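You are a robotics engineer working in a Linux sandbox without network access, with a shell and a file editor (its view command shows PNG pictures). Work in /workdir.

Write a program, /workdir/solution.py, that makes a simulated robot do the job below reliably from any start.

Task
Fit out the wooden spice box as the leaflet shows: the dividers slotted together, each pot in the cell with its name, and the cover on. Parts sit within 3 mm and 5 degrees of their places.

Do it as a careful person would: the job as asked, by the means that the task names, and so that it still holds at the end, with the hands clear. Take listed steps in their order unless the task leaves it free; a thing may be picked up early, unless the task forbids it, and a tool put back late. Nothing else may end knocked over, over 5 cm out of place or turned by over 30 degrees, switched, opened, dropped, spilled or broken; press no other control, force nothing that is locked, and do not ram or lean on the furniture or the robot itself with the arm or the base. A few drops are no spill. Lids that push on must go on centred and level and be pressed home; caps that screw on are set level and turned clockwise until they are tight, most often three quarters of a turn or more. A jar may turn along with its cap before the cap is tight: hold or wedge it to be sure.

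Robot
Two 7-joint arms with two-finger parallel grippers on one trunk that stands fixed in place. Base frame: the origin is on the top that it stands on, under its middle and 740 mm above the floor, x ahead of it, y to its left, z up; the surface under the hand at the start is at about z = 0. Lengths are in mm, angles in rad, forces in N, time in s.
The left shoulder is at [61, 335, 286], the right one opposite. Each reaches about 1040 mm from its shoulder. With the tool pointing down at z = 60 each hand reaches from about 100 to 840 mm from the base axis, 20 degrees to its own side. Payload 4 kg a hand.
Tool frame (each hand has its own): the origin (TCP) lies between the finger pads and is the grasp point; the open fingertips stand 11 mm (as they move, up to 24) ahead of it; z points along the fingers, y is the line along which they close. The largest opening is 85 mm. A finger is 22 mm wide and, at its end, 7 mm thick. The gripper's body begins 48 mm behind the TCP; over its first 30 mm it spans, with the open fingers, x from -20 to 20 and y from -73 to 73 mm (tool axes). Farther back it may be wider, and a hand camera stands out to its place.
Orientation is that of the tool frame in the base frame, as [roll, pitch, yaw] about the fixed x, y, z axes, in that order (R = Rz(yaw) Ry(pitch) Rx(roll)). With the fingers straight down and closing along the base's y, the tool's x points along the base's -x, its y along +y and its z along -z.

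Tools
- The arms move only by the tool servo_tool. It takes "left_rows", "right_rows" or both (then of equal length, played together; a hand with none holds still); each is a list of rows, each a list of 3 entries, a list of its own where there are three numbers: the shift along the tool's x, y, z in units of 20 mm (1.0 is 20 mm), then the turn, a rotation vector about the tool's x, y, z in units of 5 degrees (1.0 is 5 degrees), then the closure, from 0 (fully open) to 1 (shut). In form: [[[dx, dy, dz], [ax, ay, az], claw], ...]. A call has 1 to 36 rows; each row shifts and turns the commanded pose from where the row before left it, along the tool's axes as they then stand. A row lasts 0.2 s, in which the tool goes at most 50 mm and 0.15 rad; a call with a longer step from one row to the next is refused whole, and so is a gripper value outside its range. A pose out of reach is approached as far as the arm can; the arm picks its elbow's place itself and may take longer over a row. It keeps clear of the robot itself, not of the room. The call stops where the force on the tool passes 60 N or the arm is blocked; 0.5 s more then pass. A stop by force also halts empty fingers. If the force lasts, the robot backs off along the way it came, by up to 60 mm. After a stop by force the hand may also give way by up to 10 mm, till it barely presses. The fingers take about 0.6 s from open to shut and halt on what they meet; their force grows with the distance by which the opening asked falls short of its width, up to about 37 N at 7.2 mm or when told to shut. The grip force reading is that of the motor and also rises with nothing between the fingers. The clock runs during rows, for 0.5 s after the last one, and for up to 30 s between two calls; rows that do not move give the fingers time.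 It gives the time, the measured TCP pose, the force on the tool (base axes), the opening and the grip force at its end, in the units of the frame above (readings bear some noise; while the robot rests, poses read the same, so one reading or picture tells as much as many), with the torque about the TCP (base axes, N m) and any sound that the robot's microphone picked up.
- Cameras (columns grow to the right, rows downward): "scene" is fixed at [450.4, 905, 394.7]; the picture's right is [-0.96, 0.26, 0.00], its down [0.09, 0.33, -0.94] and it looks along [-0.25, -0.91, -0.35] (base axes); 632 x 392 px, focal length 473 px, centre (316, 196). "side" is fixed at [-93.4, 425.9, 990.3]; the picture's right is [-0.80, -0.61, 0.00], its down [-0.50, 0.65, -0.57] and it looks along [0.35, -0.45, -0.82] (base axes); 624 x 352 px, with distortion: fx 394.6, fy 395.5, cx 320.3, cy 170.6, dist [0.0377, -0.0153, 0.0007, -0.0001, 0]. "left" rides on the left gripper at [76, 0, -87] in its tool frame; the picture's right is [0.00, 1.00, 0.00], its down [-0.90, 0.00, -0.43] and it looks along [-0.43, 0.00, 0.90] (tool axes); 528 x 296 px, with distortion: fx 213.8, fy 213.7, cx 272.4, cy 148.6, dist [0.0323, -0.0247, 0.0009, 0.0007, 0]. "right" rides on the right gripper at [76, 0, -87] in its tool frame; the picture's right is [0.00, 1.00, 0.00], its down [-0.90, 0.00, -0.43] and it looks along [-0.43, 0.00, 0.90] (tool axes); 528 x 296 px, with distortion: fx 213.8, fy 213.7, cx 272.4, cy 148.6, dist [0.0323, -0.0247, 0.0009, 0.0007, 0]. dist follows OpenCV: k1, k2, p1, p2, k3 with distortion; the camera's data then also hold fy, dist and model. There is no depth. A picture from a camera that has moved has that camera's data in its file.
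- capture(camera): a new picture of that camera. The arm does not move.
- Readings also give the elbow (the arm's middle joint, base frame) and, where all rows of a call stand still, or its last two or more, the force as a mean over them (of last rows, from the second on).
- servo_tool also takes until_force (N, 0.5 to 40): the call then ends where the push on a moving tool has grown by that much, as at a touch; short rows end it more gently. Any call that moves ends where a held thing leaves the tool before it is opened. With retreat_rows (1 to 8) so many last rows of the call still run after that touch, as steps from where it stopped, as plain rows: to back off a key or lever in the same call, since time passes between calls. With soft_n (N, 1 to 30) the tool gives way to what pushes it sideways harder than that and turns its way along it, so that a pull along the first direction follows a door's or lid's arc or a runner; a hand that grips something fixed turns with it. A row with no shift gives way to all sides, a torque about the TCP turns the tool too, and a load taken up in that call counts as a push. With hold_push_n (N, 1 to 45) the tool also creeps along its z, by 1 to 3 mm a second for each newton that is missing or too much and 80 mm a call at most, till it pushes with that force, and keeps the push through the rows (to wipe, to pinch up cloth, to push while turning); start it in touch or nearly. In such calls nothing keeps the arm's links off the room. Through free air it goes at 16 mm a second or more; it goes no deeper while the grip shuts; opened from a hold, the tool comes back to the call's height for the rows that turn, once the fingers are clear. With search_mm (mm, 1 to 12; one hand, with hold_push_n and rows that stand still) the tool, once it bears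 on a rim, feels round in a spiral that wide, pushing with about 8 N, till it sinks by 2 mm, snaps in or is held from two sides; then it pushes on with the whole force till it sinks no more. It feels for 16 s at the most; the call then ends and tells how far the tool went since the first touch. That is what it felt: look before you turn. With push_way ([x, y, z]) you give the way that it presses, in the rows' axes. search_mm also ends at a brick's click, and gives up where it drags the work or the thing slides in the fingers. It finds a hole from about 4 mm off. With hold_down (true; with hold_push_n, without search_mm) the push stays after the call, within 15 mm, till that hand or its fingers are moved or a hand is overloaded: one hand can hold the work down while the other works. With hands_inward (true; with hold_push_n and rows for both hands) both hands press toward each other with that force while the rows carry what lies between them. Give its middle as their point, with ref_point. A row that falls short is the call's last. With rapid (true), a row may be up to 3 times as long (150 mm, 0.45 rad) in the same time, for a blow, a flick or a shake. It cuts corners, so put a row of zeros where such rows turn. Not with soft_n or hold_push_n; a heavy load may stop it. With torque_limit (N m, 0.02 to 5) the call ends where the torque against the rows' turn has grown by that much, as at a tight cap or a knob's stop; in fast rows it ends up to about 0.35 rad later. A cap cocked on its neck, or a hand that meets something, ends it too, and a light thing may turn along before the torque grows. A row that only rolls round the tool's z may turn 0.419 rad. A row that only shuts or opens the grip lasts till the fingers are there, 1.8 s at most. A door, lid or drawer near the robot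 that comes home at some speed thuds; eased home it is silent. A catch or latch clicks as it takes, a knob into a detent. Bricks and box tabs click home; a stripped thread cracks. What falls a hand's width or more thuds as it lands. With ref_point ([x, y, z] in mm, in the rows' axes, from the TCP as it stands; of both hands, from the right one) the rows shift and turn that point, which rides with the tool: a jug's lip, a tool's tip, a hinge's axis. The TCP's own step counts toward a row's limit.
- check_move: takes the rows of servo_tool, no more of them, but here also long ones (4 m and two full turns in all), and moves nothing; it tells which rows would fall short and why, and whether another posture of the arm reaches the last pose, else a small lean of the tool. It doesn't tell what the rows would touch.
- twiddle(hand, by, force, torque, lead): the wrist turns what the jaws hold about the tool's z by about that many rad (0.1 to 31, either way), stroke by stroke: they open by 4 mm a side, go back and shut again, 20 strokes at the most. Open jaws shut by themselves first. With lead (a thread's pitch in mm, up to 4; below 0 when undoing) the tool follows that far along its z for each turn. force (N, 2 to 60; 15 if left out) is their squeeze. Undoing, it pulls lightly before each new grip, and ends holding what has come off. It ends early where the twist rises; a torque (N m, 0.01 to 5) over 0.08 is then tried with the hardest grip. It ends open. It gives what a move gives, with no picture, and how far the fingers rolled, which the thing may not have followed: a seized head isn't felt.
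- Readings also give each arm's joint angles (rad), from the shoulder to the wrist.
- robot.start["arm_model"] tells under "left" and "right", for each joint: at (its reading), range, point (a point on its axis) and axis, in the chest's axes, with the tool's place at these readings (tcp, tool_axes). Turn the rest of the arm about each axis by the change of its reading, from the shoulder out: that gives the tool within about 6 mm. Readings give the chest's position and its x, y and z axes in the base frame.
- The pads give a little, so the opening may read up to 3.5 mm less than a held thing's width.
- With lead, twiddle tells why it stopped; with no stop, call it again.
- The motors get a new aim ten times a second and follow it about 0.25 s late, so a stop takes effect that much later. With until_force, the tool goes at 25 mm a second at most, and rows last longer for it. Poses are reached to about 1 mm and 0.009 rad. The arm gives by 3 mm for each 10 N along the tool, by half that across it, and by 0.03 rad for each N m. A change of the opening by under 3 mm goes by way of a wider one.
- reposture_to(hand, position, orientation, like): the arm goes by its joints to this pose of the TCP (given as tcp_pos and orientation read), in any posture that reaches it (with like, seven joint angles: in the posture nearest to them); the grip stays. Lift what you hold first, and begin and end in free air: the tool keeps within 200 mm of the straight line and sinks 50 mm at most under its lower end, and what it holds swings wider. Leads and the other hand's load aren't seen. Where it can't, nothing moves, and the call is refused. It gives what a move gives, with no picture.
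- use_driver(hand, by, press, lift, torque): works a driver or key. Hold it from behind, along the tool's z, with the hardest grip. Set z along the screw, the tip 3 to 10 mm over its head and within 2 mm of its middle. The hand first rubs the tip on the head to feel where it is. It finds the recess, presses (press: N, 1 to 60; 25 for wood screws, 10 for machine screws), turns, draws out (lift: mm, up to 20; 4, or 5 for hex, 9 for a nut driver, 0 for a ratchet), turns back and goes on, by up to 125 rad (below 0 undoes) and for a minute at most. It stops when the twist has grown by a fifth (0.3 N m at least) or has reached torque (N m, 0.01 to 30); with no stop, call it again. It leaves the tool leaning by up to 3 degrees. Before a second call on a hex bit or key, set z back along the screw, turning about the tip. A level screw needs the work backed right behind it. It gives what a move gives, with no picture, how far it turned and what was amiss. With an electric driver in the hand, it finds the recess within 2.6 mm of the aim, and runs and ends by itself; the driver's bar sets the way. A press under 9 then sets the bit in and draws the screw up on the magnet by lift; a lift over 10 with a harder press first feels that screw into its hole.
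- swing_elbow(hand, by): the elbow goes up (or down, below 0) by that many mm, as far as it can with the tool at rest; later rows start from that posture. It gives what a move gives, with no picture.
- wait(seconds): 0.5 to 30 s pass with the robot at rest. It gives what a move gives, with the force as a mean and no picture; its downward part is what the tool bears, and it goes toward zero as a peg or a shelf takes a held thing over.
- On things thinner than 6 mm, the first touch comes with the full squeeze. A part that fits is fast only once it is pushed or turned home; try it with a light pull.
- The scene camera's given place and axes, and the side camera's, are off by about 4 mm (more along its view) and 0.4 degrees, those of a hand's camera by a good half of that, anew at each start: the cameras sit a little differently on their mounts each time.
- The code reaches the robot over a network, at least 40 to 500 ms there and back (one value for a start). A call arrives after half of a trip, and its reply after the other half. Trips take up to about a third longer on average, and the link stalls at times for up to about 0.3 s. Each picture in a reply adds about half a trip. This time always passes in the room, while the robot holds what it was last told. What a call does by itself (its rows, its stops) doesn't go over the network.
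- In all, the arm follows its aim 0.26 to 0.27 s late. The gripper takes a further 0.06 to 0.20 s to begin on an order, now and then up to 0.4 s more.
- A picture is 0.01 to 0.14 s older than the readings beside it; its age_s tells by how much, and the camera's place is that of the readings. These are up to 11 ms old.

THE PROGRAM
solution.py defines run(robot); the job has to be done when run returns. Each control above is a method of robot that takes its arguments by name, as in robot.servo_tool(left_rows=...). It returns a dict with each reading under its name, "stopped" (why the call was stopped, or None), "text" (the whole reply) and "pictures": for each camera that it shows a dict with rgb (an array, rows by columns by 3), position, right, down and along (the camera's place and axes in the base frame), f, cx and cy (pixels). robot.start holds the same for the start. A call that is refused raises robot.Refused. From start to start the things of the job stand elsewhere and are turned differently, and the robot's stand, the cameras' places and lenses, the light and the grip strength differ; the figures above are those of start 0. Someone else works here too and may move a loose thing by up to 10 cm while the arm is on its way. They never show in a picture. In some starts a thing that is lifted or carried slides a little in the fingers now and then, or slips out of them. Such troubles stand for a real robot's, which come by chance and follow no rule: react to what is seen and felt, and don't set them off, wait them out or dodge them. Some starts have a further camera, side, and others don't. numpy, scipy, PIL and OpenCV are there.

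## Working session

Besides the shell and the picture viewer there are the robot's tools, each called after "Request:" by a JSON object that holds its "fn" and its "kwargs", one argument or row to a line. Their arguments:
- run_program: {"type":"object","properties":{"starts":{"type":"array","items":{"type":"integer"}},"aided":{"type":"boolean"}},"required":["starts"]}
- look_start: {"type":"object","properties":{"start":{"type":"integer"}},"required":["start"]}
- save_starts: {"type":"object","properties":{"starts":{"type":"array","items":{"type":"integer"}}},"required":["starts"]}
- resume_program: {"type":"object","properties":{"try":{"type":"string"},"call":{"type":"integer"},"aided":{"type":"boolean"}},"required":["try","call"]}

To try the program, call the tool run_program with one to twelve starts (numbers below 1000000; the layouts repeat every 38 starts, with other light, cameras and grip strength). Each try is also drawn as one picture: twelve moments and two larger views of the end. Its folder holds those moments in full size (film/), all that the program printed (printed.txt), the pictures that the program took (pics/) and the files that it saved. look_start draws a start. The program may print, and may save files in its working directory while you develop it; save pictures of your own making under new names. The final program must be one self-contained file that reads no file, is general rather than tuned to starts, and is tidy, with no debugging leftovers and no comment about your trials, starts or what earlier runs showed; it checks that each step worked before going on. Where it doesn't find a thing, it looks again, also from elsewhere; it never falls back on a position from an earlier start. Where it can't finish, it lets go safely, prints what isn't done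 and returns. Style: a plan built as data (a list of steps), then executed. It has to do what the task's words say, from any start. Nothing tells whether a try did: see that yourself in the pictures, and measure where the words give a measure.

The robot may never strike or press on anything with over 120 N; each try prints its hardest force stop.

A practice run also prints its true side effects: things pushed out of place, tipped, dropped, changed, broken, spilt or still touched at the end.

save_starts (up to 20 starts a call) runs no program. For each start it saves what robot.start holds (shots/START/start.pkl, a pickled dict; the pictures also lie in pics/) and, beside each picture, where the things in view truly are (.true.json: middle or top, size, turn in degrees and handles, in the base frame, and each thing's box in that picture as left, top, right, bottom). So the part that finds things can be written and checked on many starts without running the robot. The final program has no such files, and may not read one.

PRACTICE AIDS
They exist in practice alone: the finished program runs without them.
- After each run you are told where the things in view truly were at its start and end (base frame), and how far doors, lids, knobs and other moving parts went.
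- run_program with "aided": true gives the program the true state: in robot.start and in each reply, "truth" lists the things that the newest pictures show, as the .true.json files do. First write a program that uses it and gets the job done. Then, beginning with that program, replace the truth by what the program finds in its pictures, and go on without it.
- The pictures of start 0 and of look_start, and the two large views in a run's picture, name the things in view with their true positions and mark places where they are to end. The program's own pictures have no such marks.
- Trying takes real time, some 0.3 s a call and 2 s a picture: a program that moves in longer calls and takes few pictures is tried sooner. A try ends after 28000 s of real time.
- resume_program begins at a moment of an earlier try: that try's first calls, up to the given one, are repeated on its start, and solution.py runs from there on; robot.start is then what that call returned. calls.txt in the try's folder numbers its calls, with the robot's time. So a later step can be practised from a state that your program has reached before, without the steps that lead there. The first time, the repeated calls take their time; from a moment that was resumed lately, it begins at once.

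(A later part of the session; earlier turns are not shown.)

```bash
cd /workdir && sed -n 420,860p src/f_job.py
```

```text
        The goals are given in frame. With rolling, each is turned about the part's own axis to suit the grip.
        """
        picks, handling, options = self.things[name].pose @ grips, handling_of(KINDS[name], grips[0]), []
        rolls = np.array([turn(z=-np.arctan2(grip[1, 2], grip[0, 2]) * rolling) for grip in grips])
        for arm in arms or self.arms.values():
            costs = self.costs(arm, name, picks, handling, least) + 1.0 * (not arm.eye.calibrated)
            costs += 0.3 * np.abs(arm.roll(picks) - arm.roll(arm.pose)) if arm is self.arm else 1.5
            costs += 1.5 * np.abs(grips[:, 1, 1]) * (name == "cover") + 2 * (name in CELLS and arm.side == "left")
            good = np.argsort(costs)[:min(np.isfinite(costs).sum(), 7000 // max(len(goals), 1))]
            for goal in goals if len(good) else ():
                total = costs[good] + self.costs(arm, name, frame @ goal @ rolls[good] @ grips[good], handling, least)
                best = good[total.argmin()]
                options.append((-total.min(), arm, grips[best], goal @ rolls[best]))
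        best = best_of(options or [(-np.inf,)])
        return best[1:] if np.isfinite(best[0]) else None

    def free_spots(self, name, arm):
        """Level poses on bare table with room for a part, on an arm's own side, some near its base and some far."""
        bare, size = (self.table.map("table", 0) > 0.5).astype(np.uint8), self.things[name].shape.high[0]
        margin = self.table.cell * cv2.distanceTransform(cv2.medianBlur(bare, 5), cv2.DIST_L2, 3)[::6, ::6].ravel()
        points = np.c_[self.table.places[::6, ::6].reshape(-1, 2), np.full(len(margin), 30)][margin > size + 17]
        room = np.min([solid(points) for solid in self.solids(but=name)[1:]], 0) - size
        reach = np.linalg.norm((points - arm.shoulder)[:, :2], axis=-1)
        across = -np.sign(arm.shoulder[1]) * points[:, 1]
        costs = (0.3 * np.linalg.norm(points - self.things["box"].middle, axis=-1) + 4 * np.maximum(95 - room, 0)
                 + 3 * np.maximum(across - 100, 0))
        spots, free = [], room > 25
        for wanted in (350, 450, 520, 560, 600, 640):
            if free.any():
                spots.append(points[free][(costs + 3 * np.abs(reach - wanted))[free].argmin()])
                free &= np.linalg.norm(points - spots[-1], axis=-1) > 90
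        return [flat(*spot[:2], 0, yaw * DEG) for spot in spots for yaw in range(0, 360, 15)]

    def handiest(self, name, starts, goals, grips, least):
        """Those of some poses from which the right hand brings a pot most easily to one of the goals."""
        arm = self.arms["right"]
        leaving = np.min([self.costs(arm, name, goal @ grips, POT, least) for goal in goals], 0)
        grips, leaving = grips[np.isfinite(leaving)], leaving[np.isfinite(leaving)]
        costs = np.array([(self.costs(arm, name, start @ grips, POT) + leaving).min(initial=np.inf) for start in starts])
        return starts[costs < costs.min() + 3]

    def choose_table(self, step, least):
        """How a pot gets nearer to going in: it is stood up, or laid so that it can be, or else laid anyhow."""
        name, cell = step.name, self.things["box"].pose @ step.places[0]
        spots, steep = np.array(self.free_spots(name, self.arms["right"])), grips_of(name, STEEP_LEANS)
        if not len(spots):
            return None
        choice = self.choose(name, steep, self.handiest(name, spots, [cell], grips_of(name, EASY_LEANS), least), least)
        choice = choice or self.choose(name, steep, spots, least)
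        lying = spots @ shift(z=POT_RADIUS) @ turn(y=90 * DEG) @ shift(z=-POT_HEIGHT / 2)
        steep, every = steep[np.abs(steep[:, 1, 1]) > 0.99], np.r_[grips_of(name, ALL_LEANS), END_GRIPS]
        choice = choice or self.choose(name, every, self.handiest(name, lying, spots, steep, 0), least, rolling=True)
        return choice or self.choose(name, every, lying, least, rolling=True)

    def plan(self, step):
        """Arm, grip and goal for a step; the goal is one of its places or else a pose on the table.

        A pot that can't go straight in is first stood or laid on the table; a lying divider is only lifted.
        """
        name, thing, box = step.name, self.things[step.name], self.things["box"]
        grips = grips_of(thing.kind, EASY_LEANS)
        for least in (0, -6):                   # where there is no other way, a finger may brush past a neighbour
            choice = self.choose(name, grips, step.places, least, frame=box.pose)
            if choice is None and thing.kind in DIVIDER_HALF:
                givers = [self.partner(arm) for arm in self.arms.values()
                          if np.isfinite(self.costs(arm, name, box.pose @ step.places[0] @ grips, DIVIDER)).any()]
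                choice = (self.choose(name, edge_grips(thing.kind), [thing.pose], least, givers)
                          or self.choose(name, edge_grips(thing.kind), [thing.pose], least))
            if choice is None and name in CELLS:
                choice = self.choose_table(step, least)
            if choice:
                return choice
        raise Trouble(f"no hand can move the {name}")

    def plan_hand_over(self, step):
        """The pose in which a divider is best held out to the other hand, that hand's grip, and the place."""
        giver, taker, options = self.arm, self.partner(self.arm), []
        holds, own, other = OFFERS @ inverse(self.grip), hand_balls(giver.gap), hand_balls(TAKING)
        holding = giver.costs([holds, holds @ shift(z=-HOVER)], self.solids(), giver.gap) + 0.01 * OFFERS[:, 2, 3]
        for grip, place in itertools.product(grips_of(KINDS[step.name], (0, -20, 20)), step.places):
            if (cdist(own[:, :3], carry(self.grip @ grip, other[:, :3])) - own[:, 3:] - other[:, 3]).min() > 10:
                takes, goal = OFFERS @ grip, self.things["box"].pose @ place
                apart = (giver.wrist(holds) - taker.wrist(takes)) @ unit(giver.shoulder - taker.shoulder)
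                total = (holding + taker.costs([takes, takes @ shift(z=-HOVER)], self.solids(), TAKING)
                         + self.costs(taker, step.name, goal @ grip[None], DIVIDER) + np.where(apart > 300, 0, np.inf))
                options.append((-total.min(), OFFERS[total.argmin()], grip, place))
        if np.isinf(best_of(options or [(-np.inf,)])[0]):
            raise Trouble(f"the {step.name} can't be handed over")
        return best_of(options)[1:]

    def resting_place(self):
        """Where the held part is best put down the way it was taken: on bare table, or where it came from."""
        taken = Thing(KINDS[self.held], self.origin)
        level = shift(*-taken.middle[:2], -taken.corners[..., 2].min()) @ taken.pose
        arms = self.arms.values() if self.handling is EDGEWISE else [self.arm]
        goals = np.array([taken.pose] + [spot @ level for arm in arms for spot in self.free_spots(self.held, arm)])
        costs = np.zeros(len(goals))
        costs[0] = 20 * (self.held != "cover")
        for arm in arms:
            cost = self.costs(arm, self.held, goals @ inverse(self.grip), self.handling)
            costs += cost if arm is self.arm else np.minimum(cost, 15)
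        return goals[costs.argmin()]

    # -- picking up --
    def hover(self, step):
        """Bring a hand to where it sees a step's part and can go straight on to grip it; give grip and goal."""
        thing = self.things[step.name]
        for looks in range(6):
            arm, grip, goal = self.plan(step)
            self.handling, self.tried = handling_of(thing.kind, grip), thing.pose @ grip
            back = self.tried @ shift(z=-HOVER)
            if looks and arm is self.arm and arm.at(back, 25, 20 * DEG):
                return grip, goal
            if self.handling is EDGEWISE:
                self.calibrate(self.partner(arm))
            self.calibrate(arm)
            self.arm, arm.opening = arm, self.handling.opening
            self.go(back)
            self.find(step.name, arm.look())
            if arm.at(back) and alike(self.tried, thing.pose @ grip, 3.5, 4 * DEG):
                return grip, goal
        raise Trouble(f"no steady grip on the {step.name} was found")

    def pick_up(self, step):
        """Take a step's part; give its goal."""
        name, thing, (grip, goal) = step.name, self.things[step.name], self.hover(step)
        arm = self.arm
        arm.slide(thing.pose @ grip @ shift(z=-NEAR))
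        view = arm.look()
        for _ in range(3):
            if self.refine(name, view) < 0.3 or not alike(self.tried, thing.pose @ grip, 12, 12 * DEG):
                raise Trouble(f"the {name} has moved")
            error = untwist(inverse(view.tool) @ thing.pose @ grip)
            if np.linalg.norm(error[:3]) < 2.2 and np.linalg.norm(error[3:5]) < 3 * DEG:
                break
            if arm.feel(error, 8):
                raise Trouble(f"the fingers met something at the {name}")
            view = arm.look()
        self.origin, self.grip = thing.pose, inverse(view.tool) @ thing.pose
        if self.handling is EDGEWISE:
            self.straddle()
        if self.handling is EDGEWISE or name in CELLS:
            self.grip = shift(y=-carry(self.grip, (thing.shape.low + thing.shape.high) / 2)[1]) @ self.grip
        self.placed.pop(name, None)
        self.take(name)
        if arm.step([0, 0, 30], rows=5, rest=0, until_force=20):
            raise Trouble(f"the {name} doesn't come up freely")
        return goal

    def straddle(self):
        """Feel down past a lying divider's edges to what it lies on."""
        arm, before = self.arm, self.arm.pose
        arm.send([np.r_[0, 0, 1, 0, 0, 0]] * 12, until_force=4)
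        self.grip = inverse(arm.pose) @ before @ self.grip

    def take(self, name):
        arm = self.arm
        self.held, arm.width, arm.load = name, self.handling.width, balls_round(Thing(KINDS[name], self.grip))
        arm.set_opening(0)

    def hand_over(self, step):
        """Pass a divider that is held by its edges to the other hand, which takes it upright; give its place."""
        giver, taker, thing = self.arm, self.partner(self.arm), self.things[step.name]
        offer, grip, place = self.plan_hand_over(step)
        self.go(offer @ inverse(self.grip))
        thing.pose, taker.opening = giver.pose @ self.grip, TAKING
        self.travel(taker, thing.pose @ grip @ shift(z=-HOVER))
        self.check_hold(self.glance())
        taker.slide(thing.pose @ grip @ shift(z=-NEAR))
        if not taker.feel(untwist(inverse(taker.pose) @ thing.pose @ grip), 5):
            taker.set_opening(0)
        if not taker.holds(DIVIDER.width):
            taker.set_opening(TAKING)
            taker.slide(taker.pose @ shift(z=-HOVER))
            raise Trouble(f"the {taker.side} hand didn't get the {step.name}")
        giver.release(45)
        giver.slide(giver.pose @ shift(z=-HOVER))
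        self.arm, self.handling, self.grip = taker, DIVIDER, inverse(grip)
        thing.pose, self.origin = taker.pose @ self.grip, shift(*self.origin[:2, 3], RACK_Z)
        self.take(step.name)
        return place

    def glance(self):
        """A look by the working hand, with the held part noted where it should be."""
        view = self.arm.look()
        self.things[self.held].pose = view.tool @ self.grip
        return view

    def check_hold(self, view):
        """See how the held part sits in the fingers.

        Its own hand sees a divider edge-on, and a pot mirrors too much for small changes to be believed.
        """
        thing, others, glassy = self.things[self.held], self.others(self.held), self.held in CELLS
        views = [view, self.side_view()] if thing.kind in DIVIDER_HALF else [view]
        axes, before = view.tool @ shift(z=fingertip(self.arm.gap) - 8), thing.pose
        centre, fits = thing.middle, []

        def attempt(slip, freedom, bonus):
            thing.pose = axes @ slip @ inverse(axes) @ before
            share = fit(thing, views, others, freedom, (7, 4, 2.5, 2), axes)
            worth = merit(thing, share, views, others, centre) / 500 if glassy else share
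            fits.append((worth + bonus, share, thing.pose))
            return share

        freedom, bonus, enough = (FIXED, 0.42, 0.45) if glassy else (IN_HAND, 0.03, 0.75)
        if attempt(np.eye(4), freedom, bonus) < enough:
            for x, z, angle in SLIPS:
                attempt(shift(x, 0, z) @ turn(y=angle * DEG), IN_HAND, 0)
        thing.pose = best_of(fits)[2]
        clearness, pose = read_label(self.held, thing.pose, view) if glassy else (0.0, None)
        if clearness > LEGIBLE:
            thing.pose = shift(*(thing.pose - pose)[:3, 3]) @ pose
        elif max(share for _, share, _ in fits) < 0.33:
            raise Trouble(f"the {self.held} sits askew in the fingers")
        self.grip = inverse(view.tool) @ thing.pose

    # -- setting down --
    def line_up(self, place, height, tries=4):
        """Bring the held part to so high over its place in the box, by what the camera shows of both.

        Gives the height reached, or None if the part is too far off to be righted down there.
        """
        arm, thing = self.arm, self.things[self.held]
        foot = [0, 0, thing.shape.low[2]]
        for left in reversed(range(tries)):
            view = self.glance()
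            if self.refine("box", view, (3, 2), least=0.6) < 0.25:
                return None
            self.check_hold(view)
            goal = shift(z=height) @ self.things["box"].pose @ place
            rotation = untwist(goal @ inverse(thing.pose))[3:]
            coarse = 1.5 * DEG if thing.kind in CELLS else 0.62 * GRID_RAD
            rotation = np.round(rotation / GRID_RAD) * GRID_RAD * (np.abs(rotation) > coarse)
            turned = shift(*view.tool[:3, 3]) @ turn(*rotation) @ shift(*-view.tool[:3, 3]) @ thing.pose
            error = carry(goal, foot) - carry(turned, foot)
            if np.linalg.norm(rotation) > 6 * DEG or np.linalg.norm(error[:2]) > 10:
                return None
            if not left or (np.abs(error[:2]).max() < 0.62 * GRID_MM and not rotation.any()):
                return height - error[2]
            arm.step(np.round(error / GRID_MM) * GRID_MM, rotation, rows=1 + int(np.linalg.norm(rotation) / 0.05))

    def lower(self, height, handling):
        """Lower the held part from this height over its place; say whether it got there."""
        arm = self.arm
        arm.step([0, 0, 0], rest=2)
        level, free = arm.pose[2, 3] - height, arm.force
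        for gate in handling.gates:
            way = np.round(level + gate - arm.pose[2, 3])
            arm.step([0, 0, way], rows=int(abs(way) / 2) + 1, rest=3)
            if (arm.force - free)[2] > 2.5:
                return False
        if arm.pose[2, 3] - level > 10:
            way = np.round(level + 3 - arm.pose[2, 3])
            arm.step([0, 0, way], rows=int(-way / 2.5) + 1, rest=0, until_force=handling.press)
        way = int(level - 6 - arm.pose[2, 3])
        arm.step([0, 0, way], rows=max(abs(way), 1), rest=0, until_force=handling.press)
        return arm.pose[2, 3] - level < handling.slack

    def approach(self, place):
        """Carry the held part over its place in the box and down to where it is lined up."""
        arm, name, box = self.arm, self.held, self.things["box"]
        foot = (box.pose @ place)[2, 3] + self.things[name].shape.low[2]

        def over(height):
            return shift(z=height) @ box.pose @ place @ inverse(self.grip)

        for _ in range(4):
            self.tried = over(0)
            self.go(over(SAFE_Z + 15 - foot))
            view = self.glance()
            self.find("box", view)
            if arm.at(over(SAFE_Z + 15 - foot), 20, 6 * DEG):
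                self.check_hold(view)
            if arm.at(over(SAFE_Z + 15 - foot), 20, 6 * DEG):
                break
        else:
            raise Trouble(f"the {name} doesn't get over its place")
        arm.slide(over(SAFE_Z - 20 - foot))
        way = untwist(inverse(arm.pose) @ over(HANDLING[KINDS[name]].aim))
        return not arm.send([way / 10] * 10 + [np.zeros(6)], until_force=6)

    def set_in(self, place):
        """Put the held part in its place in the box; if it meets something, try again a little to the side."""
        arm, handling, close = self.arm, HANDLING[KINDS[self.held]], False
        for x, y in ((0, 0), (0, 0), (0, 0), (0.8, 0), (-0.8, 0), (0, 0.8), (0, -0.8), (1.6, 0), (-1.6, 0)):
            close = close or self.approach(place)
            height = self.line_up(place @ shift(x, y), handling.aim) if close else None
            close, top = height is not None, arm.pose[2, 3]
            if close and self.lower(height, handling):
                self.let_go()
                return
            arm.step([0, 0, np.round(top - arm.pose[2, 3]) if close else 45], rows=4)
        raise Trouble(f"the {self.held} doesn't go in")

    def set_aside(self, goal):
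        """Put the held part down outside the box, or where the hand is if it doesn't get there."""
        arm = self.arm
        try:
            self.go(shift(z=SAFE_Z) @ goal @ inverse(self.grip))
            self.check_hold(self.glance())
            arm.slide(shift(z=SAFE_Z - 15) @ goal @ inverse(self.grip))
        except Trouble as trouble:
            print(trouble)
        height = (arm.pose @ self.grip - goal)[2, 3]
        if not arm.step([0, 0, 15 - height], rows=int(height / 6) + 1 if height < 200 else 34, rest=0, until_force=5):
            arm.step([0, 0, -30], rows=20, rest=0, until_force=5)
        self.let_go()

    def let_go(self):
        arm = self.arm
        self.things[self.held].pose, self.held = arm.pose @ self.grip, None
        arm.release(self.handling.opening)
        arm.follow([arm.pose, arm.pose @ shift(z=-NEAR), shift(z=35) @ arm.pose @ shift(z=-NEAR)], 0.5)

    def sits(self, step):
        """See whether a part is in one of its places, and note it if so; a near thing takes a second look."""
        name, thing, box = step.name, self.things[step.name], self.things["box"]
        place = min(step.places, key=lambda place: np.abs(box.pose @ place - thing.pose)[:3, :3].sum())
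        ends, offs = np.array([thing.shape.low, thing.shape.high, thing.shape.high * [1, -1, 1]]) * [1, 1, 0], []
        seen_before = self.placed.pop(name, None) is not None
        for second, strict in enumerate(np.array([0.7, 1.0]) * (1.25 if seen_before else 1)):
            view = (self.look_again(thing.middle, 170) if second or thing.kind in DIVIDER_HALF
                    else self.look_at(thing.middle, 170) if seen_before else self.arm.look())
            if name != "cover":
                self.find("box", view)
            if thing.kind in DIVIDER_HALF:
                thing.pose = box.pose @ place
                share = fit(thing, [view], self.others(name), IN_GUIDES, axes=thing.pose)
            else:
                share = self.refine(name, view, (6, 4, 2.5, 2))
            if share < 0.4 or name in CELLS and read_label(name, thing.pose, view)[0] < LEGIBLE:
                continue
            offs.append(untwist(inverse(box.pose @ place) @ thing.pose))
            off = twist(np.mean(offs, 0))
            if (np.hypot(*off[:2, 3]) < (4 if name == "cover" else 2.1 * strict)
                    and abs(yaw_of(off)) < 3.2 * DEG * strict and np.abs(carry(off, ends)[:, 2]).max() < 2.5):
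                self.placed[name] = place @ off if name in CELLS else place
                return True
        return False

    # -- the steps: each is one try, and says whether the part is in its place after it --
    def install(self, step):
        goal = self.pick_up(step)
        if self.handling is EDGEWISE:
            goal = self.hand_over(step)
        if not any(np.allclose(goal, place) for place in step.places):
            self.set_aside(goal)
            return False
        self.set_in(goal)
        return self.sits(step)

    def look_over(self, step):
        """Check a part that was put in earlier, and put it right if it has moved."""
        return self.sits(step) if step.name in self.placed else self.install(step)

    # -- when things go wrong --
    def recover(self):
        """Go up, and put down what is still in the hand."""
        arm = self.arm
        arm.step([0, 0, 0], rest=0)
        arm.step([0, 0, np.clip(SAFE_Z + 40 - arm.pose[2, 3], 0, 60)], rows=6)
        if self.held:
            self.set_aside(self.resting_place())

    def note_drop(self):
        """The held part is gone, and is likely to lie under the hand."""
        arm = self.arm
        print(f"the {self.held} is not between the fingers")
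        self.things[self.held].pose = shift(*(arm.pose @ self.grip - self.origin)[:2, 3]) @ self.origin
        self.lost.append(self.held)
        self.held = arm.load = arm.width = None
        arm.opening = self.handling.opening

    def attempt(self, action, *details):
        """Do something, and note what goes wrong; a picture on which the arithmetic fails is trouble like any other."""
        try:
            return action(*details)
        except Dropped:
            self.note_drop()
        except (Trouble, self.robot.Refused, ValueError, IndexError, cv2.error) as trouble:
            print(trouble)
            if isinstance(trouble, Lost):
                self.lost.append(trouble.name)
            elif self.tried is not None:
                self.failed.append(self.tried)

    def try_step(self, step):
        if self.table is None:
            self.survey()
        while self.lost:
            self.seek(self.lost.pop())
        return step.action(self, step)

    def carry_out(self, step, tries=15):
        """Do a step, starting afresh after trouble; say whether it is done."""
        for count in range(1, tries + 1):
            if not self.held and self.attempt(self.try_step, step):
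                return True
            self.attempt(self.recover)
            if count % 3 == 0 and self.table and step.name not in self.lost:
                self.lost.append(step.name)
        return False

    def stand_clear(self):
        for arm in (self.partner(self.arm), self.arm):
            self.attempt(self.park, arm)


# ---------------------------------------------------------------------------------------------
# The plan: the parts in the leaflet's order, each with its possible poses in the box's frame
# ---------------------------------------------------------------------------------------------
class Step(namedtuple("Step", "action name places")):
    def __str__(self):
        return f"{self.action.__name__.replace('_', ' ')} the {self.name}"


def either_way(x, y, z, yaw):
    return [flat(x, y, z, yaw), flat(x, y, z, yaw + np.pi)]


PLAN = [Step(Job.install, "long divider", either_way(0, 0, SLOT_Z, 0)),
        Step(Job.install, "left divider", either_way(-CROSSING, 0, SLOT_Z, np.pi / 2)),
        Step(Job.install, "right divider", either_way(CROSSING, 0, SLOT_Z, np.pi / 2)),
        *[Step(Job.install, name, [shift(*cell, FLOOR_Z)]) for name, cell in CELLS.items()],
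        *[Step(Job.look_over, name, [shift(*cell, FLOOR_Z)]) for name, cell in CELLS.items()],
        Step(Job.install, "cover", either_way(0, 0, SHOULDER_Z, 0))]


def run(robot):
    job = Job(robot)
    job.rise()
    undone = list(PLAN)
    while undone and job.carry_out(undone[0]):
        print("Done:", undone.pop(0))
    job.stand_clear()
    for step in undone:
        print("Not done:", step)
```

```bash
cd /workdir && cat src/c_sight.py
```

```text
# ---------------------------------------------------------------------------------------------
# Pictures
# ---------------------------------------------------------------------------------------------
def fingertip(gap):
    """How far the fingertips stand ahead of the TCP at this opening."""
    return float(np.interp(gap, [0, 25, 50, 70, 85], [23.8, 22.8, 19.8, 15.5, 11.0]))


def finger_outlines(gap):
    """Corners round the fingers and their links, in the tool frame."""
    parts = ([(12, -1, 1), (12, 8, 1), (12, -1, -38), (12, 16, -38)],
             [(14, 0, -36), (14, 20, -34), (20, -8, -55), (20, 42, -50), (20, 42, -75), (20, -8, -75)])
    return [[(face * x, side * (gap / 2 + out), fingertip(gap) + z) for x, out, z in part for face in (-1, 1)]
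            for part in parts for side in (-1, 1)]


HAND_OUTLINES = [grid(x, y, z) for x, y, z in (([-25, 25], [-45, 45], [-48, -90]), ([-50, 50], [-50, 50], [-85, -300]),
                                               ([40, 110], [-25, 25], [-75, -130]))]


def tones(rgb):
    """Warmth, greenness and brightness of colours, on a log scale."""
    red, green, blue = np.moveaxis(np.log(rgb + 12.0), -1, 0)
    return np.stack([red - blue, green - (red + blue) / 2, np.log((rgb.mean(-1) + 12.0) / 140)], -1)


# Against a grey table: least and most warmth, the greenness at each, its spread, least and most brightness.
PALETTE = {"table": (-0.06, 0.05, 0.0, 0.0, 0.025, -0.8, 0.3),
           "board": (0.06, 0.16, -0.005, -0.01, 0.022, -1.6, -0.4),
           "walnut": (0.4, 0.85, -0.06, -0.065, 0.035, -1.4, -0.2),
           "beech": (0.45, 0.85, 0.02, 0.025, 0.028, -1.2, 0.25),
           "paper": (0.2, 0.35, -0.005, 0.005, 0.025, -0.25, 0.8),
           "brass": (0.6, 1.4, 0.13, 0.29, 0.06, -0.9, 0.4),
           "turmeric": (1.1, 2.8, 0.2, 0.85, 0.12, -0.6, 0.2),
           "chilli": (0.5, 1.9, -0.2, -0.47, 0.08, -0.9, -0.1),
           "cardamom": (0.3, 0.8, 0.13, 0.36, 0.05, -0.9, 0.1),
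           "salt": (0.15, 0.26, -0.02, -0.025, 0.02, -0.4, 0.8),
           "mustard": (0.25, 0.45, -0.045, -0.06, 0.03, -1.7, -0.5),
           "cumin": (0.5, 1.05, 0.02, 0.12, 0.035, -0.9, -0.2)}
TONE_RANGES = np.array([PALETTE[name] for name in MATERIALS], np.float32)


def likeness(tone, material):
    """From 0 to 1, how well tones suit a material, given by name or by numbers."""
    number = MATERIALS.index(material) if isinstance(material, str) else material
    cold, warm, green_cold, green_warm, spread, dark, light = np.moveaxis(TONE_RANGES[number], -1, 0)
    warmth, green, bright = np.moveaxis(tone, -1, 0)
    nearest = np.clip(warmth, cold, warm)
    off = (((warmth - nearest) / (0.025 + 0.15 * np.abs(nearest))) ** 2
           + ((green - green_cold - (green_warm - green_cold) * (nearest - cold) / (warm - cold)) / spread) ** 2
           + ((bright - np.clip(bright, dark, light)) / 0.15) ** 2)
    return np.exp(-off / 2)


def background(tone):
    return np.maximum(likeness(tone, "table"), likeness(tone, "board"))


class Eye:
    """What is learnt about one hand's camera: how it really sits, and its colour cast."""

    def __init__(self):
        self.correction, self.calibrated = np.eye(4), False
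        self.mounts, self.casts = [], []

    @property
    def mount(self):
        """The camera's nominal place on the tool, with the noise of the readings averaged out."""
        return self.mounts[0] @ twist(np.mean([untwist(inverse(self.mounts[0]) @ m) for m in self.mounts], 0))


class View:
    def __init__(self, picture, eye, tool, gap):
        self.eye = eye
        axes = np.array([picture["right"], picture["down"], picture["along"]]).T
        self.given = shift(*picture["position"])
        self.given[:3, :3] = Rotation.from_matrix(axes).as_matrix()
        eye.mounts.append(inverse(tool) @ self.given)
        self.focal = np.array([picture["f"], picture.get("fy", picture["f"])])
        self.centre = np.array([picture["cx"], picture["cy"]])
        self.lens = picture.get("dist", [0.0] * 5)
        self.free = np.ones(picture["rgb"].shape[:2], np.uint8)
        self.hide([carry(self.tool, corners) for corners in finger_outlines(gap)])
        self.rgb = self.balanced(picture["rgb"].astype(np.float32))
        self.white = picture["rgb"].min(-1) > 240                   # too bright to have a colour
        self.known, self.images = 0.0, {}

    @property
    def camera(self):
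        return self.given @ self.eye.correction

    @property
    def origin(self):
        return self.camera[:3, 3]

    @property
    def tool(self):
        """The tool's pose, finer than the arm reads it."""
        return self.given @ inverse(self.eye.mount)

    def outline(self, solids):
        """The pixels at the picture's rim, and behind or next to some convex solids, each given by its corners."""
        mask = np.zeros_like(self.free)
        for corners in solids:
            between = np.linspace(corners[:, None], corners[None], 12).reshape(-1, 3)
            pixels, depth = self.project(between, limit=1.7)
            if depth.max() > 10:
                cv2.fillConvexPoly(mask, cv2.convexHull(pixels[depth > 10].round().astype(np.int32)), 1)
        return cv2.dilate(mask, np.ones((5, 5), np.uint8), borderValue=1)

    def hide(self, solids):
        self.free = self.free & (1 - self.outline(solids))

    def beside(self, things):
        """This view with the colours that some things account for taken as ground, and without the leaflet."""
        view, tone = copy.copy(self), tones(self.rgb)
        view.images = {}
        for thing in things:
            if thing.kind == "leaflet":
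                view.hide(thing.corners)
                continue
            for number in np.unique(thing.shape.material):
                outline = self.outline(thing.corners[thing.shape.material == number])
                view.known = np.maximum(view.known, outline * likeness(tone, number))
        return view

    def balanced(self, rgb):
        """The picture scaled so that the table, which is the bluest large area, is mid grey."""
        smooth = cv2.blur(rgb, (5, 5))[self.free > 0]
        smooth = smooth[(smooth.min(-1) > 0.6 * np.median(smooth)) & (smooth.max(-1) < 252)]
        warmth = np.log(smooth[:, 0] / smooth[:, 2])
        self.eye.casts.append(np.percentile(warmth, 5))
        bluest = max(np.median(self.eye.casts), np.percentile(warmth, 0.5))
        return rgb * (128 / np.median(smooth[warmth < bluest + 0.04], axis=0)).astype(np.float32)

    def looks_like(self, material):
        """An image of how well each pixel suits a material, or is "ground" or else "stuff", "white" or else "dull"."""
        if material not in self.images:
            tone = tones(self.rgb)
            if material in ("ground", "stuff"):
                like = np.abs(np.maximum(background(tone), self.known) - (material == "stuff"))
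            elif material in ("white", "dull"):
                like = self.white == (material == "white")
            else:
                like = likeness(tone, material)
                like -= 0.8 * np.minimum(like, self.known)
            self.images[material] = cv2.GaussianBlur(like.astype(np.float32), (0, 0), 0.7)
        return self.images[material]

    def project(self, points, limit=1.6):
        """Pixels of points in the base frame, and their depths."""
        local = carry(inverse(self.camera), points)
        x, y = np.moveaxis(local[..., :2] / np.maximum(local[..., 2:], 1.0), -1, 0)
        k1, k2, p1, p2, k3 = self.lens
        r2 = np.minimum(x * x + y * y, limit ** 2)
        scale = 1 + r2 * (k1 + r2 * (k2 + r2 * k3))
        bent = np.stack([x * scale + 2 * p1 * x * y + p2 * (r2 + 2 * x * x),
                         y * scale + p1 * (r2 + 2 * y * y) + 2 * p2 * x * y], -1)
        return bent * self.focal + self.centre, local[..., 2]

    def sample(self, image, points):
        """An image's values at points in the base frame, and whether each point is in the picture."""
        pixels, depth = self.project(points)
        pixels = np.where(depth[..., None] > 20, pixels, -9).astype(np.float32)
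        rows = np.resize(pixels, (depth.size // 256 + 1, 256, 2))
        values = cv2.remap(image, rows, None, cv2.INTER_LINEAR, borderMode=cv2.BORDER_REPLICATE)
        seen = cv2.remap(self.free, rows, None, cv2.INTER_NEAREST) > 0
        return np.resize(values, depth.shape + image.shape[2:]), np.resize(seen, depth.shape)


# ---------------------------------------------------------------------------------------------
# Fitting a shape's edges to pictures
# ---------------------------------------------------------------------------------------------
ON_TABLE = np.array([30, 30, 0.02, 1e-4, 1e-4, 0.3])         # how far each of the six ways may give
FIXED = np.array([4, 4, 4, 0.02, 0.02, 0.02]) / 1000
PROPPED = np.array([30, 30, 8, 0.08, 0.08, 0.3])
ANYHOW = np.array([30, 30, 30, 0.3, 0.3, 0.3])
MOUNT_ERROR = np.array([2.5, 2.5, 4.0, 0.005, 0.005, 0.005])


def find_edges(view, thing, others, reach):
    """Look across each visible edge of a thing, by up to reach pixels, for the edge in the picture.

    Gives the edges' points, the directions across them in pixels per mm, the misses in pixels,
    and weights, which are zero where no fitting edge shows.
    """
    eye = view.origin
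    points, tangents = thing.shape.edges(carry(inverse(thing.pose), eye))
    points, tangents = carry(thing.pose, points), tangents @ thing.pose[:3, :3].T
    seen = view.sample(view.free, points)[1]
    points, across = points[seen], unit(np.cross(tangents[seen], points[seen] - eye))
    if not seen.any():
        return points, across, np.zeros(0), np.zeros(0)
    pixels = view.project(points)[0]
    along = unit(view.project(points + 0.1 * tangents[seen])[0] - pixels)
    moved = view.project(points + 0.1 * across)[0] - pixels
    scale = 10 * np.abs(along[:, 0] * moved[:, 1] - along[:, 1] * moved[:, 0]) + 1e-6
    pixel = across / scale[:, None]
    rays = points + np.array([-2, -0.05, 0.05, 2])[:, None, None] * pixel - eye
    depth, material, upward, owner = (a.reshape(4, -1) for a in cast([thing, *others], eye, rays.reshape(-1, 3)))
    face = material * 2 + (upward > 0.7)
    front = depth[1:3].min(0)
    keep = ((np.abs(front - 1) * np.linalg.norm(rays[1], axis=-1) < 2.5) & (face[1] != face[2])
            & (face[0] == face[1]) & (face[2] == face[3]) & (owner[1:3] == 0).any(0))
    if not keep.any():
        return points[keep], across[keep], np.zeros(0), np.zeros(0)
    points, pixel, material, upward = points[keep], pixel[keep], material[1:3, keep], upward[1:3, keep]
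    steps = np.arange(-reach - 3, reach + 3.1, 0.5)
    rgb, seen = view.sample(view.rgb, points[:, None] + steps[:, None] * pixel[:, None])
    slope = 2 * gaussian_filter1d(rgb, 1.4, axis=1, order=1)
    strength = np.linalg.norm(slope, axis=-1)
    tone = tones(rgb)
    like = likeness(tone[None], material[..., None])
    like = np.where(material[..., None] == 0, 1 - like[::-1], like)
    suits = (0.2 + np.roll(like[0], 4, 1)) * (0.2 + np.roll(like[1], -4, 1)) / 1.44
    shaded = (material[0] == material[1])[:, None]
    suits *= np.where(shaded, 0.5 * (slope.sum(-1) * (upward[1] - upward[0])[:, None] > 0), 1)
    peak = (strength >= np.roll(strength, 1, 1)) & (strength >= np.roll(strength, -1, 1)) & (np.abs(steps) <= reach)
    worth = suits * strength / (strength + 15) * (peak & seen & np.roll(seen, 4, 1) & np.roll(seen, -4, 1))
    best = (worth * np.exp(-0.5 * (steps / reach) ** 2)).argmax(1).clip(1, len(steps) - 2)
    each = np.arange(len(best))
    before, top, after = (strength[each, best + k] for k in (-1, 0, 1))
    miss = steps[best] + 0.25 * ((after - before) / (2 * top - before - after + 1e-6)).clip(-1, 1)
    return points, (across * scale[:, None])[keep], miss, worth[each, best] * (top > 3)


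def fit(thing, views, others=(), freedom=ON_TABLE, reaches=(6, 4, 2.5, 2), axes=None, calibrate=None):
    """Move a thing till its edges lie on those in the views; with calibrate, correct that eye too.

    The freedom counts along axes, by default the base frame's in the thing's middle. Gives the
    share of the thing's visible edges that were found in place.
    """
    start = axes = shift(*thing.middle) if axes is None else axes
    offset, found = inverse(axes) @ thing.pose, 0.0
    for reach in reaches:
        slopes, misses, weights = [], [], []
        for view in views:
            points, across, miss, weight = find_edges(view, thing, others, reach)
            slope = [np.c_[across @ pose[:3, :3], np.cross(points - pose[:3, 3], across) @ pose[:3, :3]]
                     for pose in (axes, view.camera)]
            slopes.append(np.c_[slope[0], -slope[1] * (view.eye is calibrate)])
            misses.append(miss)
            weights.append(weight)
        slope, miss, weight = np.vstack(slopes), np.concatenate(misses), np.concatenate(weights)
        if len(miss) < 12:
            return 0.0
        drift = np.r_[untwist(inverse(start) @ axes), untwist(calibrate.correction if calibrate else np.eye(4))]
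        stiffness, step = 1 / np.r_[freedom, MOUNT_ERROR] ** 2, np.zeros(12)
        for width in reach * np.array([0.8, 0.5, 0.35, 0.25, 0.25]):
            trust = weight / (1 + ((miss - slope @ step) / width) ** 2) ** 2
            step = np.linalg.solve((slope.T * trust) @ slope + np.diag(stiffness),
                                   (slope.T * trust) @ miss - stiffness * drift)
        axes = axes @ twist(step[:6])
        thing.pose = axes @ offset
        if calibrate:
            calibrate.correction = calibrate.correction @ twist(step[6:])
        found = np.mean((np.abs(miss - slope @ step) < 1) & (weight > 0.06))
    return found
```

```bash
cd /workdir && cat tools/rl.py tools/p27.py; cat src/dev_rec.py src/dev_drop.txt; ls runs | tail -30
```

```text
"""helpers for recorded runs"""
from lib import *
import glob,os
class Run:
    def __init__(s,name):
        s.dir=glob.glob(f'/workdir/runs/{name}')[0]; s.calls=[]
        with open(s.dir+'/rec.pkl','rb') as f:
            while True:
                try: s.calls.append(pickle.load(f))
                except (EOFError,pickle.UnpicklingError): break
        s.start=s.calls[0][2]; s.eyes={'left':Eye(),'right':Eye()}; s.views={}; s.last={}
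        last={'left':s.start,'right':s.start}
        for n,(name,k,r,snap) in enumerate(s.calls):
            if name=='capture':
                side=k['camera']; rd=last[side]; P=shift(*rd[side+'_tcp_pos']); P[:3,:3]=Rotation.from_euler('xyz',rd[side+'_orientation']).as_matrix()
                s.last[n]=(side,P,rd[side+'_finger_gap'])
            elif n and not isinstance(r,str):
                last[k.get('hand') or ('left' if 'left_rows' in k else 'right')]=r
        s.pics=sorted(s.last)
    def view(s,n):
        for m in s.pics:
            if m<=n and m not in s.views:
                side,P,gap=s.last[m]; pic=s.calls[m][2]['pictures'][side]
                v=View(pic,s.eyes[side],P,gap); v.raw=pic['rgb']; v.side=side; v.n=m; s.views[m]=v
        v=s.views[n]; v.eye.correction=s.calls[n][3]['corr'][v.side]; return v
    def snap(s,n): return s.calls[n][3]
    def things(s,n): return {k:Thing(kind,P@shift(z=-12.8*(kind in DIVIDER_HALF and os.path.basename(s.dir)<'020'))) for k,(kind,P) in s.calls[n][3]['things'].items()}
    def after(s,n): return s.things(min([m for m in s.pics if m>n] or [n]))
    def truth(s,n):
        t=s.calls[n][2].get('truth',[]); return t.get('things',[]) if isinstance(t,dict) else t
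def mosaic(ims,cols=2,path='/workdir/tmp/o.png'):
    h=max(i.shape[0] for i in ims); w=max(i.shape[1] for i in ims)
    ims=[np.pad(i,[[0,h-i.shape[0]],[0,w-i.shape[1]],[0,0]]) for i in ims]
    while len(ims)%cols: ims.append(ims[0]*0)
    cv2.imwrite(path,np.vstack([np.hstack(ims[i:i+cols]) for i in range(0,len(ims),cols)]))
from rl import *
import types,time
R=Run('022_start27'); n=438; J=Job(types.SimpleNamespace(start=R.start)); J.things=R.after(n); J.placed=R.snap(n)['placed']
ns=[m for m in R.pics if R.snap(m)['who'][-1]=='look_out'][:5]; V=[R.view(m) for m in ns]
keep=J.things; J.things={}; J.take_stock_of_pots=lambda *a:None; J.take_stock(V); J.things=keep
for a in J.arms.values(): a.eye.calibrated=True; a.reading=R.calls[n-1][2]
st=[s for s in PLAN if s.name=='cumin'][0]; g=grips_of('cumin',EASY_LEANS); cell=J.things['box'].pose@st.places[0]; print(pv(cell))
for a in J.arms.values():
  for least in (0,-6):
    c=J.costs(a,'cumin',cell@g,POT,least); print(a.side,least,np.isfinite(c).sum(),np.sort(c)[:5])
t=time.time(); print(J.plan(st),time.time()-t)
a=J.arms['right']; pick=J.costs(a,'cumin',J.things['cumin'].pose@g,POT); leave=J.costs(a,'cumin',cell@g,POT)
print('finite picks',np.isfinite(pick).sum(),'both',np.isfinite(pick+leave).sum(),'ranks',np.argsort(np.argsort(pick))[np.isfinite(pick+leave)])


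# ======================= development only =======================
import pickle, sys, time, traceback
np.set_printoptions(precision=1, suppress=True, linewidth=200)
_TR = None
_JOB = None
def _t(*a):
    if _TR is not None:
        print(*a, file=_TR, flush=True)
def _six(P):
    u = untwist(P); return np.r_[u[:3], u[3:] / DEG]
def _pv(P):
    return np.r_[P[:3, 3], yaw_of(P) / DEG, tilt_of(P) / DEG]
class Rec:
    def __init__(s, robot, out):
        s.robot, s.start, s.Refused, s.n, s.clock, s.out = robot, robot.start, robot.Refused, 0, 0, out
        if out: pickle.dump(('start', {}, robot.start, None), out)
    def __getattr__(s, name):
        def call(**k):
            s.n += 1
            try:
                r = getattr(s.robot, name)(**k)
            except s.Refused as e:
                _t('#%d' % s.n, name, 'REFUSED', e)
                if s.out: pickle.dump((name, k, str(e), None), s.out)
                raise
            j = _JOB
            who = [f.name for f in traceback.extract_stack()[:-1] if f.name not in ('w', 'call', 'send', 'follow', 'look', 'dsend', 'attempt')][-3:]
            snap = dict(things={n: (t.kind, t.pose.copy()) for n, t in j.things.items()}, held=j.held, grip=j.grip, who=who,
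                        placed=dict(j.placed), corr={a: j.arms[a].eye.correction for a in j.arms}) if name == 'capture' else None
            if s.out: pickle.dump((name, k, r, snap), s.out); s.out.flush()
            s.clock = r.get('clock', s.clock)
            side = k.get('hand') or k.get('camera') or ('left' if 'left_rows' in k else 'right')
            if name == 'capture':
                _t('#%d %.0fs PIC %s %s' % (s.n, s.clock, side, '>'.join(who)))
            else:
                rows = k.get(side + '_rows', [])
                _t('#%d %.0fs %s %s[%d]' % (s.n, s.clock, '>'.join(who), side[0], len(rows)), np.array(r[side + '_tcp_pos']), 'F', np.array(r[side + '_ft_force']),
                   'gap %.1f' % r[side + '_finger_gap'], 'J', np.array(r[side + '_joint angles']), ('STOP ' + str(r['stopped'])) if r['stopped'] else '',
                   ' '.join(l for l in r['text'].split('\n') if 'sound' in l.lower() or 'heard' in l.lower()))
            return r
        return call
def _wrap(cls, name, show):
    f = getattr(cls, name)
    def w(s, *a, **k):
        t0 = time.process_time()
        try:
            r = f(s, *a, **k)
        except Trouble as e:
            _t('   !', name, type(e).__name__, e); raise
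        _t('   ', name, show(s, r, *a), '(%.1fs)' % (time.process_time() - t0)); return r
    setattr(cls, name, w)
_wrap(Scene, 'refine', lambda s, r, n, *a: '%s %.2f %s' % (n, r, _pv(s.things[n].pose)))
_wrap(Scene, 'locate', lambda s, r, n, *a: '%s %s' % (n, _pv(s.things[n].pose)))
_cal = Scene.calibrate
def calibrate(s, arm):
    was = arm.eye.calibrated; _cal(s, arm)
    if not was: _t('    calibrated', arm.side, _six(arm.eye.correction))
Scene.calibrate = calibrate
_wrap(Scene, 'survey', lambda s, r: ''.join('\n        %s %s' % (n, _pv(t.pose)) for n, t in s.things.items()))
_wrap(Scene, 'search', lambda s, r, n, p: '%s at %s %s %s' % (n, p, r, _pv(s.things[n].pose)))
_wrap(Job, 'hand_over', lambda s, r, st: 'done')
_wrap(Job, 'check_hold', lambda s, r, v: 'grip %s' % _six(s.grip @ DOWN))
_wrap(Scene, 'side_view', lambda s, r: 'own' if r.eye is s.partner(s.arm).eye else _six(r.eye.correction))
_wrap(Job, 'line_up', lambda s, r, p, *a: 'height %s err %s' % (r if r is None else round(r, 1), _six(inverse(s.things['box'].pose @ p) @ s.things[s.held].pose)))
_wrap(Job, 'lower', lambda s, r, *a: r)
_wrap(Job, 'plan', lambda s, r, st: '%s %s tool %s lean %.0f' % (st.name, r[0].side, (s.things[st.name].pose @ r[1])[:3, 3], np.degrees(np.arccos(np.clip(-(s.things[st.name].pose @ r[1])[2, 2], -1, 1)))))
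_wrap(Job, 'sits', lambda s, r, st: '%s %s %s' % (st.name, r, min((_six(inverse(s.things['box'].pose @ p) @ s.things[st.name].pose) for p in st.places), key=np.linalg.norm)))
_print = print
def print(*a, **k):
    _print(*a, **k)
    if a and isinstance(a[0], (ValueError, IndexError, cv2.error)) and 'file' not in k: _print('BUG', traceback.format_exc())
    if 'file' not in k and _TR is not sys.stdout: _t('>>>', *a)
_init = Job.__init__
def _newinit(s, robot):
    global _JOB
    _JOB = s; _init(s, robot)
Job.__init__ = _newinit
_run = run
def run(robot, record=True):
    global _TR
    _TR = open('trace.txt', 'w') if record else sys.stdout
    rec = Rec(robot, open('rec.pkl', 'wb') if record else None)
    try:
        _run(rec)
    except Exception:
        _t(traceback.format_exc()); raise
    print('clock %.0f calls %d cpu %.0f' % (rec.clock, rec.n, time.process_time()))

_DROPS = None; _ARMED = None
_approach = Job.approach
def approach(s, place):
    global _DROPS, _ARMED
    if _DROPS is None:
        rng = np.random.default_rng(int(abs(s.robot.start['left_tcp_pos'][0]) * 1000 + abs(s.things['box'].pose[0, 3])) + SALT)
        _DROPS = {n: rng.uniform(0.1, 1.15) for n in KINDS if rng.uniform() < (PDIV if 'div' in n else PPOT if n in CELLS else PCOV)}
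    _ARMED = _DROPS.pop(s.held, None)
    return _approach(s, place)
Job.approach = approach
_send = Arm.send
def dsend(a, steps, **o):
    global _ARMED
    if _ARMED is None or not a.width or len(steps) < 3: return _send(a, steps, **o)
    if _ARMED > 1:
        _ARMED = (_ARMED - 1) * 6; return _send(a, steps, **o)
    k = int(_ARMED * len(steps)); _ARMED = None; w, a.width = a.width, None
    rows = a.rows(steps[:k]); a.opening = w + 14; rows += a.rows((list(steps[k:]) + [np.zeros(6)] * 3)[:3]); a.opening = 0
    a.robot.servo_tool(**{a.side + '_rows': rows[:36]}); a.width = w
    print('TEST DROP', _JOB.held)
    return _send(a, [np.zeros(6)] * 5)
Arm.send = dsend
021_start57
021_start61
021_start65
021_start68
021_start71
021_start75
022_start13
022_start20
022_start27
022_start33
022_start4
022_start8
023_start13
023_start15
023_start20
023_start27
023_start36
023_start4
024_start1
024_start10
024_start16
024_start18
024_start20
024_start22
024_start24
024_start26
024_start29
024_start31
024_start35
024_start5
```

```bash
cd /workdir && cat tools/ev.sh tools/at.sh tools/tr.sh tools/ed.py tools/pv.py; bash tools/ev.sh 024_start5 "fingers met" 14 3 2 | cut -c1-220; echo ------; bash tools/ev.sh 024_start24 "fingers met" 14 3 2 | cut -c1-220
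```

```text
# ev.sh RUN PATTERN BEFORE AFTER : trace lines round the first matches
cd /workdir; grep -m${5:-1} -B$3 -A$4 "$2" runs/$1/trace.txt | sed -E 's/ J \[[^]]*\]//; s/  +/ /g; s/ F \[[^]]*\]//; s/\([0-9.]+s\)//; s/; the commanded.*//' | cut -c1-${W:-135}
#!/bin/bash
# at.sh RUN PATTERN LINES [nth] : trace from the nth match of a pattern
n=$(grep -n "$2" /workdir/runs/$1/trace.txt | sed -n "${4:-1}p" | cut -d: -f1); sed -n "$n,+$3p" /workdir/runs/$1/trace.txt | sed -E 's/J \[[^]]*\]//; s/ +/ /g; s/\[ /[/g; s/ \([0-9.]+s\)$//; s/stopped in row/row/' | cut -c1-${W:-140}
#!/bin/bash
# tr.sh RUN FROM TO : compact trace between call numbers
[ -n "$J" ] && X="s/JJ//" || X="s/J \\[[^]]*\\]//"
awk -v a=$2 -v b=${3:-99999} '/^#/{n=substr($1,2)+0} n>=a&&n<=b' /workdir/runs/$1/trace.txt | sed -E "$X" | sed -E 's/ \([0-9.]+s\)$//; s/ +/ /g; s/\[ /[/g' | cut -c1-${W:-150}
"""edit helper: rep(file, old, new) / between(file, start, end, new)"""
def rep(f,old,new,n=1):
    p='/workdir/src/'+f; s=open(p).read(); assert s.count(old)>=1,('missing',old); assert n is None or s.count(old)==n,('count',s.count(old),old)
    open(p,'w').write(s.replace(old,new))
def between(f,start,end,new):
    p='/workdir/src/'+f; s=open(p).read(); assert s.count(start)==1,('start',s.count(start),start); i=s.index(start); j=s.index(end,i+1) if end else len(s)
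    open(p,'w').write(s[:i]+new+s[j:])
# pv.py RUN NAME N... : pictures with the thing's fitted edges (as estimated after that picture)
from rl import *
import sys
r=Run(sys.argv[1]); name=sys.argv[2]; ims=[]
for n in map(int,sys.argv[3:]):
    v=r.view(n); T=r.after(n)
    if name=='-': im=show(v,1.1)
    else:
        if r.snap(n)['held']==name: T=dict(T); T[name]=Thing(T[name].kind,v.tool@(r.snap(min([m for m in r.pics if m>n]))['grip']))
        im=overlay(v,[T[name]],[t for k,t in T.items() if k!=name],k=2,pad=int(os.environ.get('PAD',40)))
    im=im.copy(); cv2.putText(im,str(n),(4,16),0,.6,(0,255,255),2); ims.append(im)
mosaic(ims,int(os.environ.get('C',3)))
#92 181s go>travel>go l[10] [ 313.7 -120.5 152.7] gap 14.5 
#93 181s PIC left seek>search>look_at
 search left divider at [336.3 -82.2] True [336.9 -13.2 14.1 2.6 0.2] 
 plan left divider left tool [354.9 -12.4 34.5] lean 0 
#94 189s go>travel>go l[18] [354.9 -12.8 136. ] gap 14.5 
#95 189s PIC left install>pick_up>hover
 refine left divider 0.99 [337.3 -13. 14.1 2.5 0.2] 
 refine left divider 0.99 [337.3 -13. 14.1 2.5 0.2] 
 refine left divider 0.99 [337.3 -13. 14.1 2.5 0.2] 
 locate left divider [337.3 -13. 14.1 2.5 0.2] 
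#96 191s install>pick_up>slide l[5] [354.8 -13.7 61.6] gap 14.5 
#97 191s PIC left try_step>install>pick_up
 refine left divider 0.98 [337.3 -13.3 14.1 2.5 0.2] 
#98 193s install>pick_up>feel l[8] [355.7 -13.1 55.1] gap 14.5 STOP stopped in row 4 (left hand): the force on the tool changed by as m
>>> the fingers met something at the left divider
#99 194s carry_out>recover>step l[1] [355.7 -13.2 55.1] gap 14.5 
#100 196s carry_out>recover>step l[7] [356.4 -11.8 115.2] gap 14.5 
 plan left divider left tool [362.1 -12.2 36.4] lean 20 
#101 198s go>travel>go l[5] [396.3 -10.8 130.1] gap 14.5 
#102 198s PIC left install>pick_up>hover
 refine left divider 1.00 [337.4 -13.1 14.1 2.5 0.2] 
 refine left divider 1.00 [337.4 -13.1 14.1 2.5 0.2] 
 refine left divider 1.00 [337.3 -13.1 14.1 2.5 0.2] 
 locate left divider [337.4 -13.1 14.1 2.5 0.2] 
#103 200s install>pick_up>slide l[5] [369.8 -12.3 63.9] gap 14.5 
#104 200s PIC left try_step>install>pick_up
 refine left divider 0.94 [337.4 -13.2 14.1 2.4 0.2] 
#105 202s install>pick_up>feel l[9] [367.8 -10.8 50.8] gap 14.5 STOP stopped in row 6 (left hand): the force on the tool changed by as 
>>> the fingers met something at the left divider
#106 203s carry_out>recover>step l[1] [367.9 -10.8 50.8] gap 14.5 
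#107 206s carry_out>recover>step l[7] [368.4 -12.6 111.5] gap 14.5 
#108 207s go>travel>go l[6] [380.4 2.5 153.3] gap 14.5 
------
#249 438s go>travel>go r[10] [302. -90.9 153. ] gap 57.6 
#250 438s PIC right seek>search>look_at
#251 442s go>travel>go r[13] [245.4 -81.6 152.9] gap 57.6 
#252 442s PIC right seek>search>look_at
 search salt at [ 268.1 -120.7] True [ 269.2 -138.1 33. -0.4 90. ] 
 plan salt right tool [269.4 -99.1 45.5] lean 30 
#253 456s go>travel>go r[8] [268.8 -48.7 131.9] gap 57.6 
#254 456s PIC right install>pick_up>hover
 refine salt 1.00 [ 269.6 -137.2 33. -0.2 90. ] 
 locate salt [ 269.6 -137.2 33. -0.2 90. ] 
#255 458s install>pick_up>slide r[5] [269.9 -85.8 71.2] gap 57.6 
#256 458s PIC right try_step>install>pick_up
 refine salt 0.97 [ 270.4 -137.5 33. 0.4 90. ] 
#257 460s install>pick_up>feel r[9] [269.9 -91.1 60. ] gap 58.1 STOP stopped in row 6 (right hand): the force on the tool changed by as
>>> the fingers met something at the salt
#258 461s carry_out>recover>step r[1] [269.9 -91.1 59.9] gap 58.1 
#259 463s carry_out>recover>step r[7] [270.2 -90.9 120.8] gap 57.6 
 plan salt right tool [270.1 -98.6 45.5] lean 30 
#260 471s go>travel>go r[3] [269.8 -48.2 131.4] gap 57.6 
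#261 471s PIC right install>pick_up>hover
 refine salt 0.97 [ 269.8 -137.3 33. -0.1 90. ] 
 locate salt [ 269.8 -137.3 33. -0.1 90. ] 
#262 473s install>pick_up>slide r[5] [269. -84.5 69.4] gap 57.6 
#263 473s PIC right try_step>install>pick_up
 refine salt 0.96 [ 270.4 -137.2 33. 0.4 90. ] 
#264 476s install>pick_up>feel r[8] [271.1 -92.1 55.9] gap 58.1 STOP stopped in row 7 (right hand): the force on the tool changed by as
>>> the fingers met something at the salt
#265 477s carry_out>recover>step r[1] [270.9 -92.4 56.1] gap 58.1 
#266 479s carry_out>recover>step r[7] [270.9 -92.2 115.5] gap 57.8 
#267 481s go>travel>go r[8] [247.9 -75. 153. ] gap 57.8 
```

```bash
cd /workdir/tools && python3 pv.py 024_start5 - 95 97 104 && cp ../tmp/o.png ../tmp/a.png && python3 pv.py 024_start24 - 254 256 263 && python3 -c "
import cv2,numpy as np
a=cv2.imread('/workdir/tmp/a.png');b=cv2.imread('/workdir/tmp/o.png');cv2.imwrite('/workdir/tmp/o.png',np.vstack([a,b]))"; grep -E "^#(96|98|105) " ../runs/024_start5/trace.txt | cut -c1-200;  grep -E "^#(255|257|262|264) " ../runs/024_start24/trace.txt | cut -c1-200
```

```text
#96 191s install>pick_up>slide l[5] [354.8 -13.7  61.6] F [-0.8 -0.3 -0.3] gap 14.5 J [ 1.2  0.7  0.5  1.8 -0.4  0.7 -0.5]  
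#98 193s install>pick_up>feel l[8] [355.7 -13.1  55.1] F [0.3 0.4 0.9] gap 14.5 J [ 1.2  0.7  0.5  1.8 -0.5  0.7 -0.5] STOP stopped in row 4 (left hand): the force on the tool changed by as much as wa
#105 202s install>pick_up>feel l[9] [367.8 -10.8  50.8] F [-0.7  1.8  0.9] gap 14.5 J [ 0.9  0.9  0.4  1.5 -0.5  1.1 -0.3] STOP stopped in row 6 (left hand): the force on the tool changed by as much a
#255 458s install>pick_up>slide r[5] [269.9 -85.8  71.2] F [-0.3 -0.1 -0.5] gap 57.6 J [ 0.7  0.8 -0.6  1.8  0.6  1.2 -0.1]  
#257 460s install>pick_up>feel r[9] [269.9 -91.1  60. ] F [-0.1  0.   2.8] gap 58.1 J [ 0.7  0.8 -0.6  1.8  0.6  1.2 -0.1] STOP stopped in row 6 (right hand): the force on the tool changed by as much 
#262 473s install>pick_up>slide r[5] [269.  -84.5  69.4] F [-0.1 -0.4 -0.5] gap 57.6 J [ 0.7  0.8 -0.6  1.8  0.6  1.2 -0.1]  
#264 476s install>pick_up>feel r[8] [271.1 -92.1  55.9] F [1.2 0.5 1.4] gap 58.1 J [ 0.7  0.8 -0.6  1.9  0.7  1.2 -0.1] STOP stopped in row 7 (right hand): the force on the tool changed by as much as 
```

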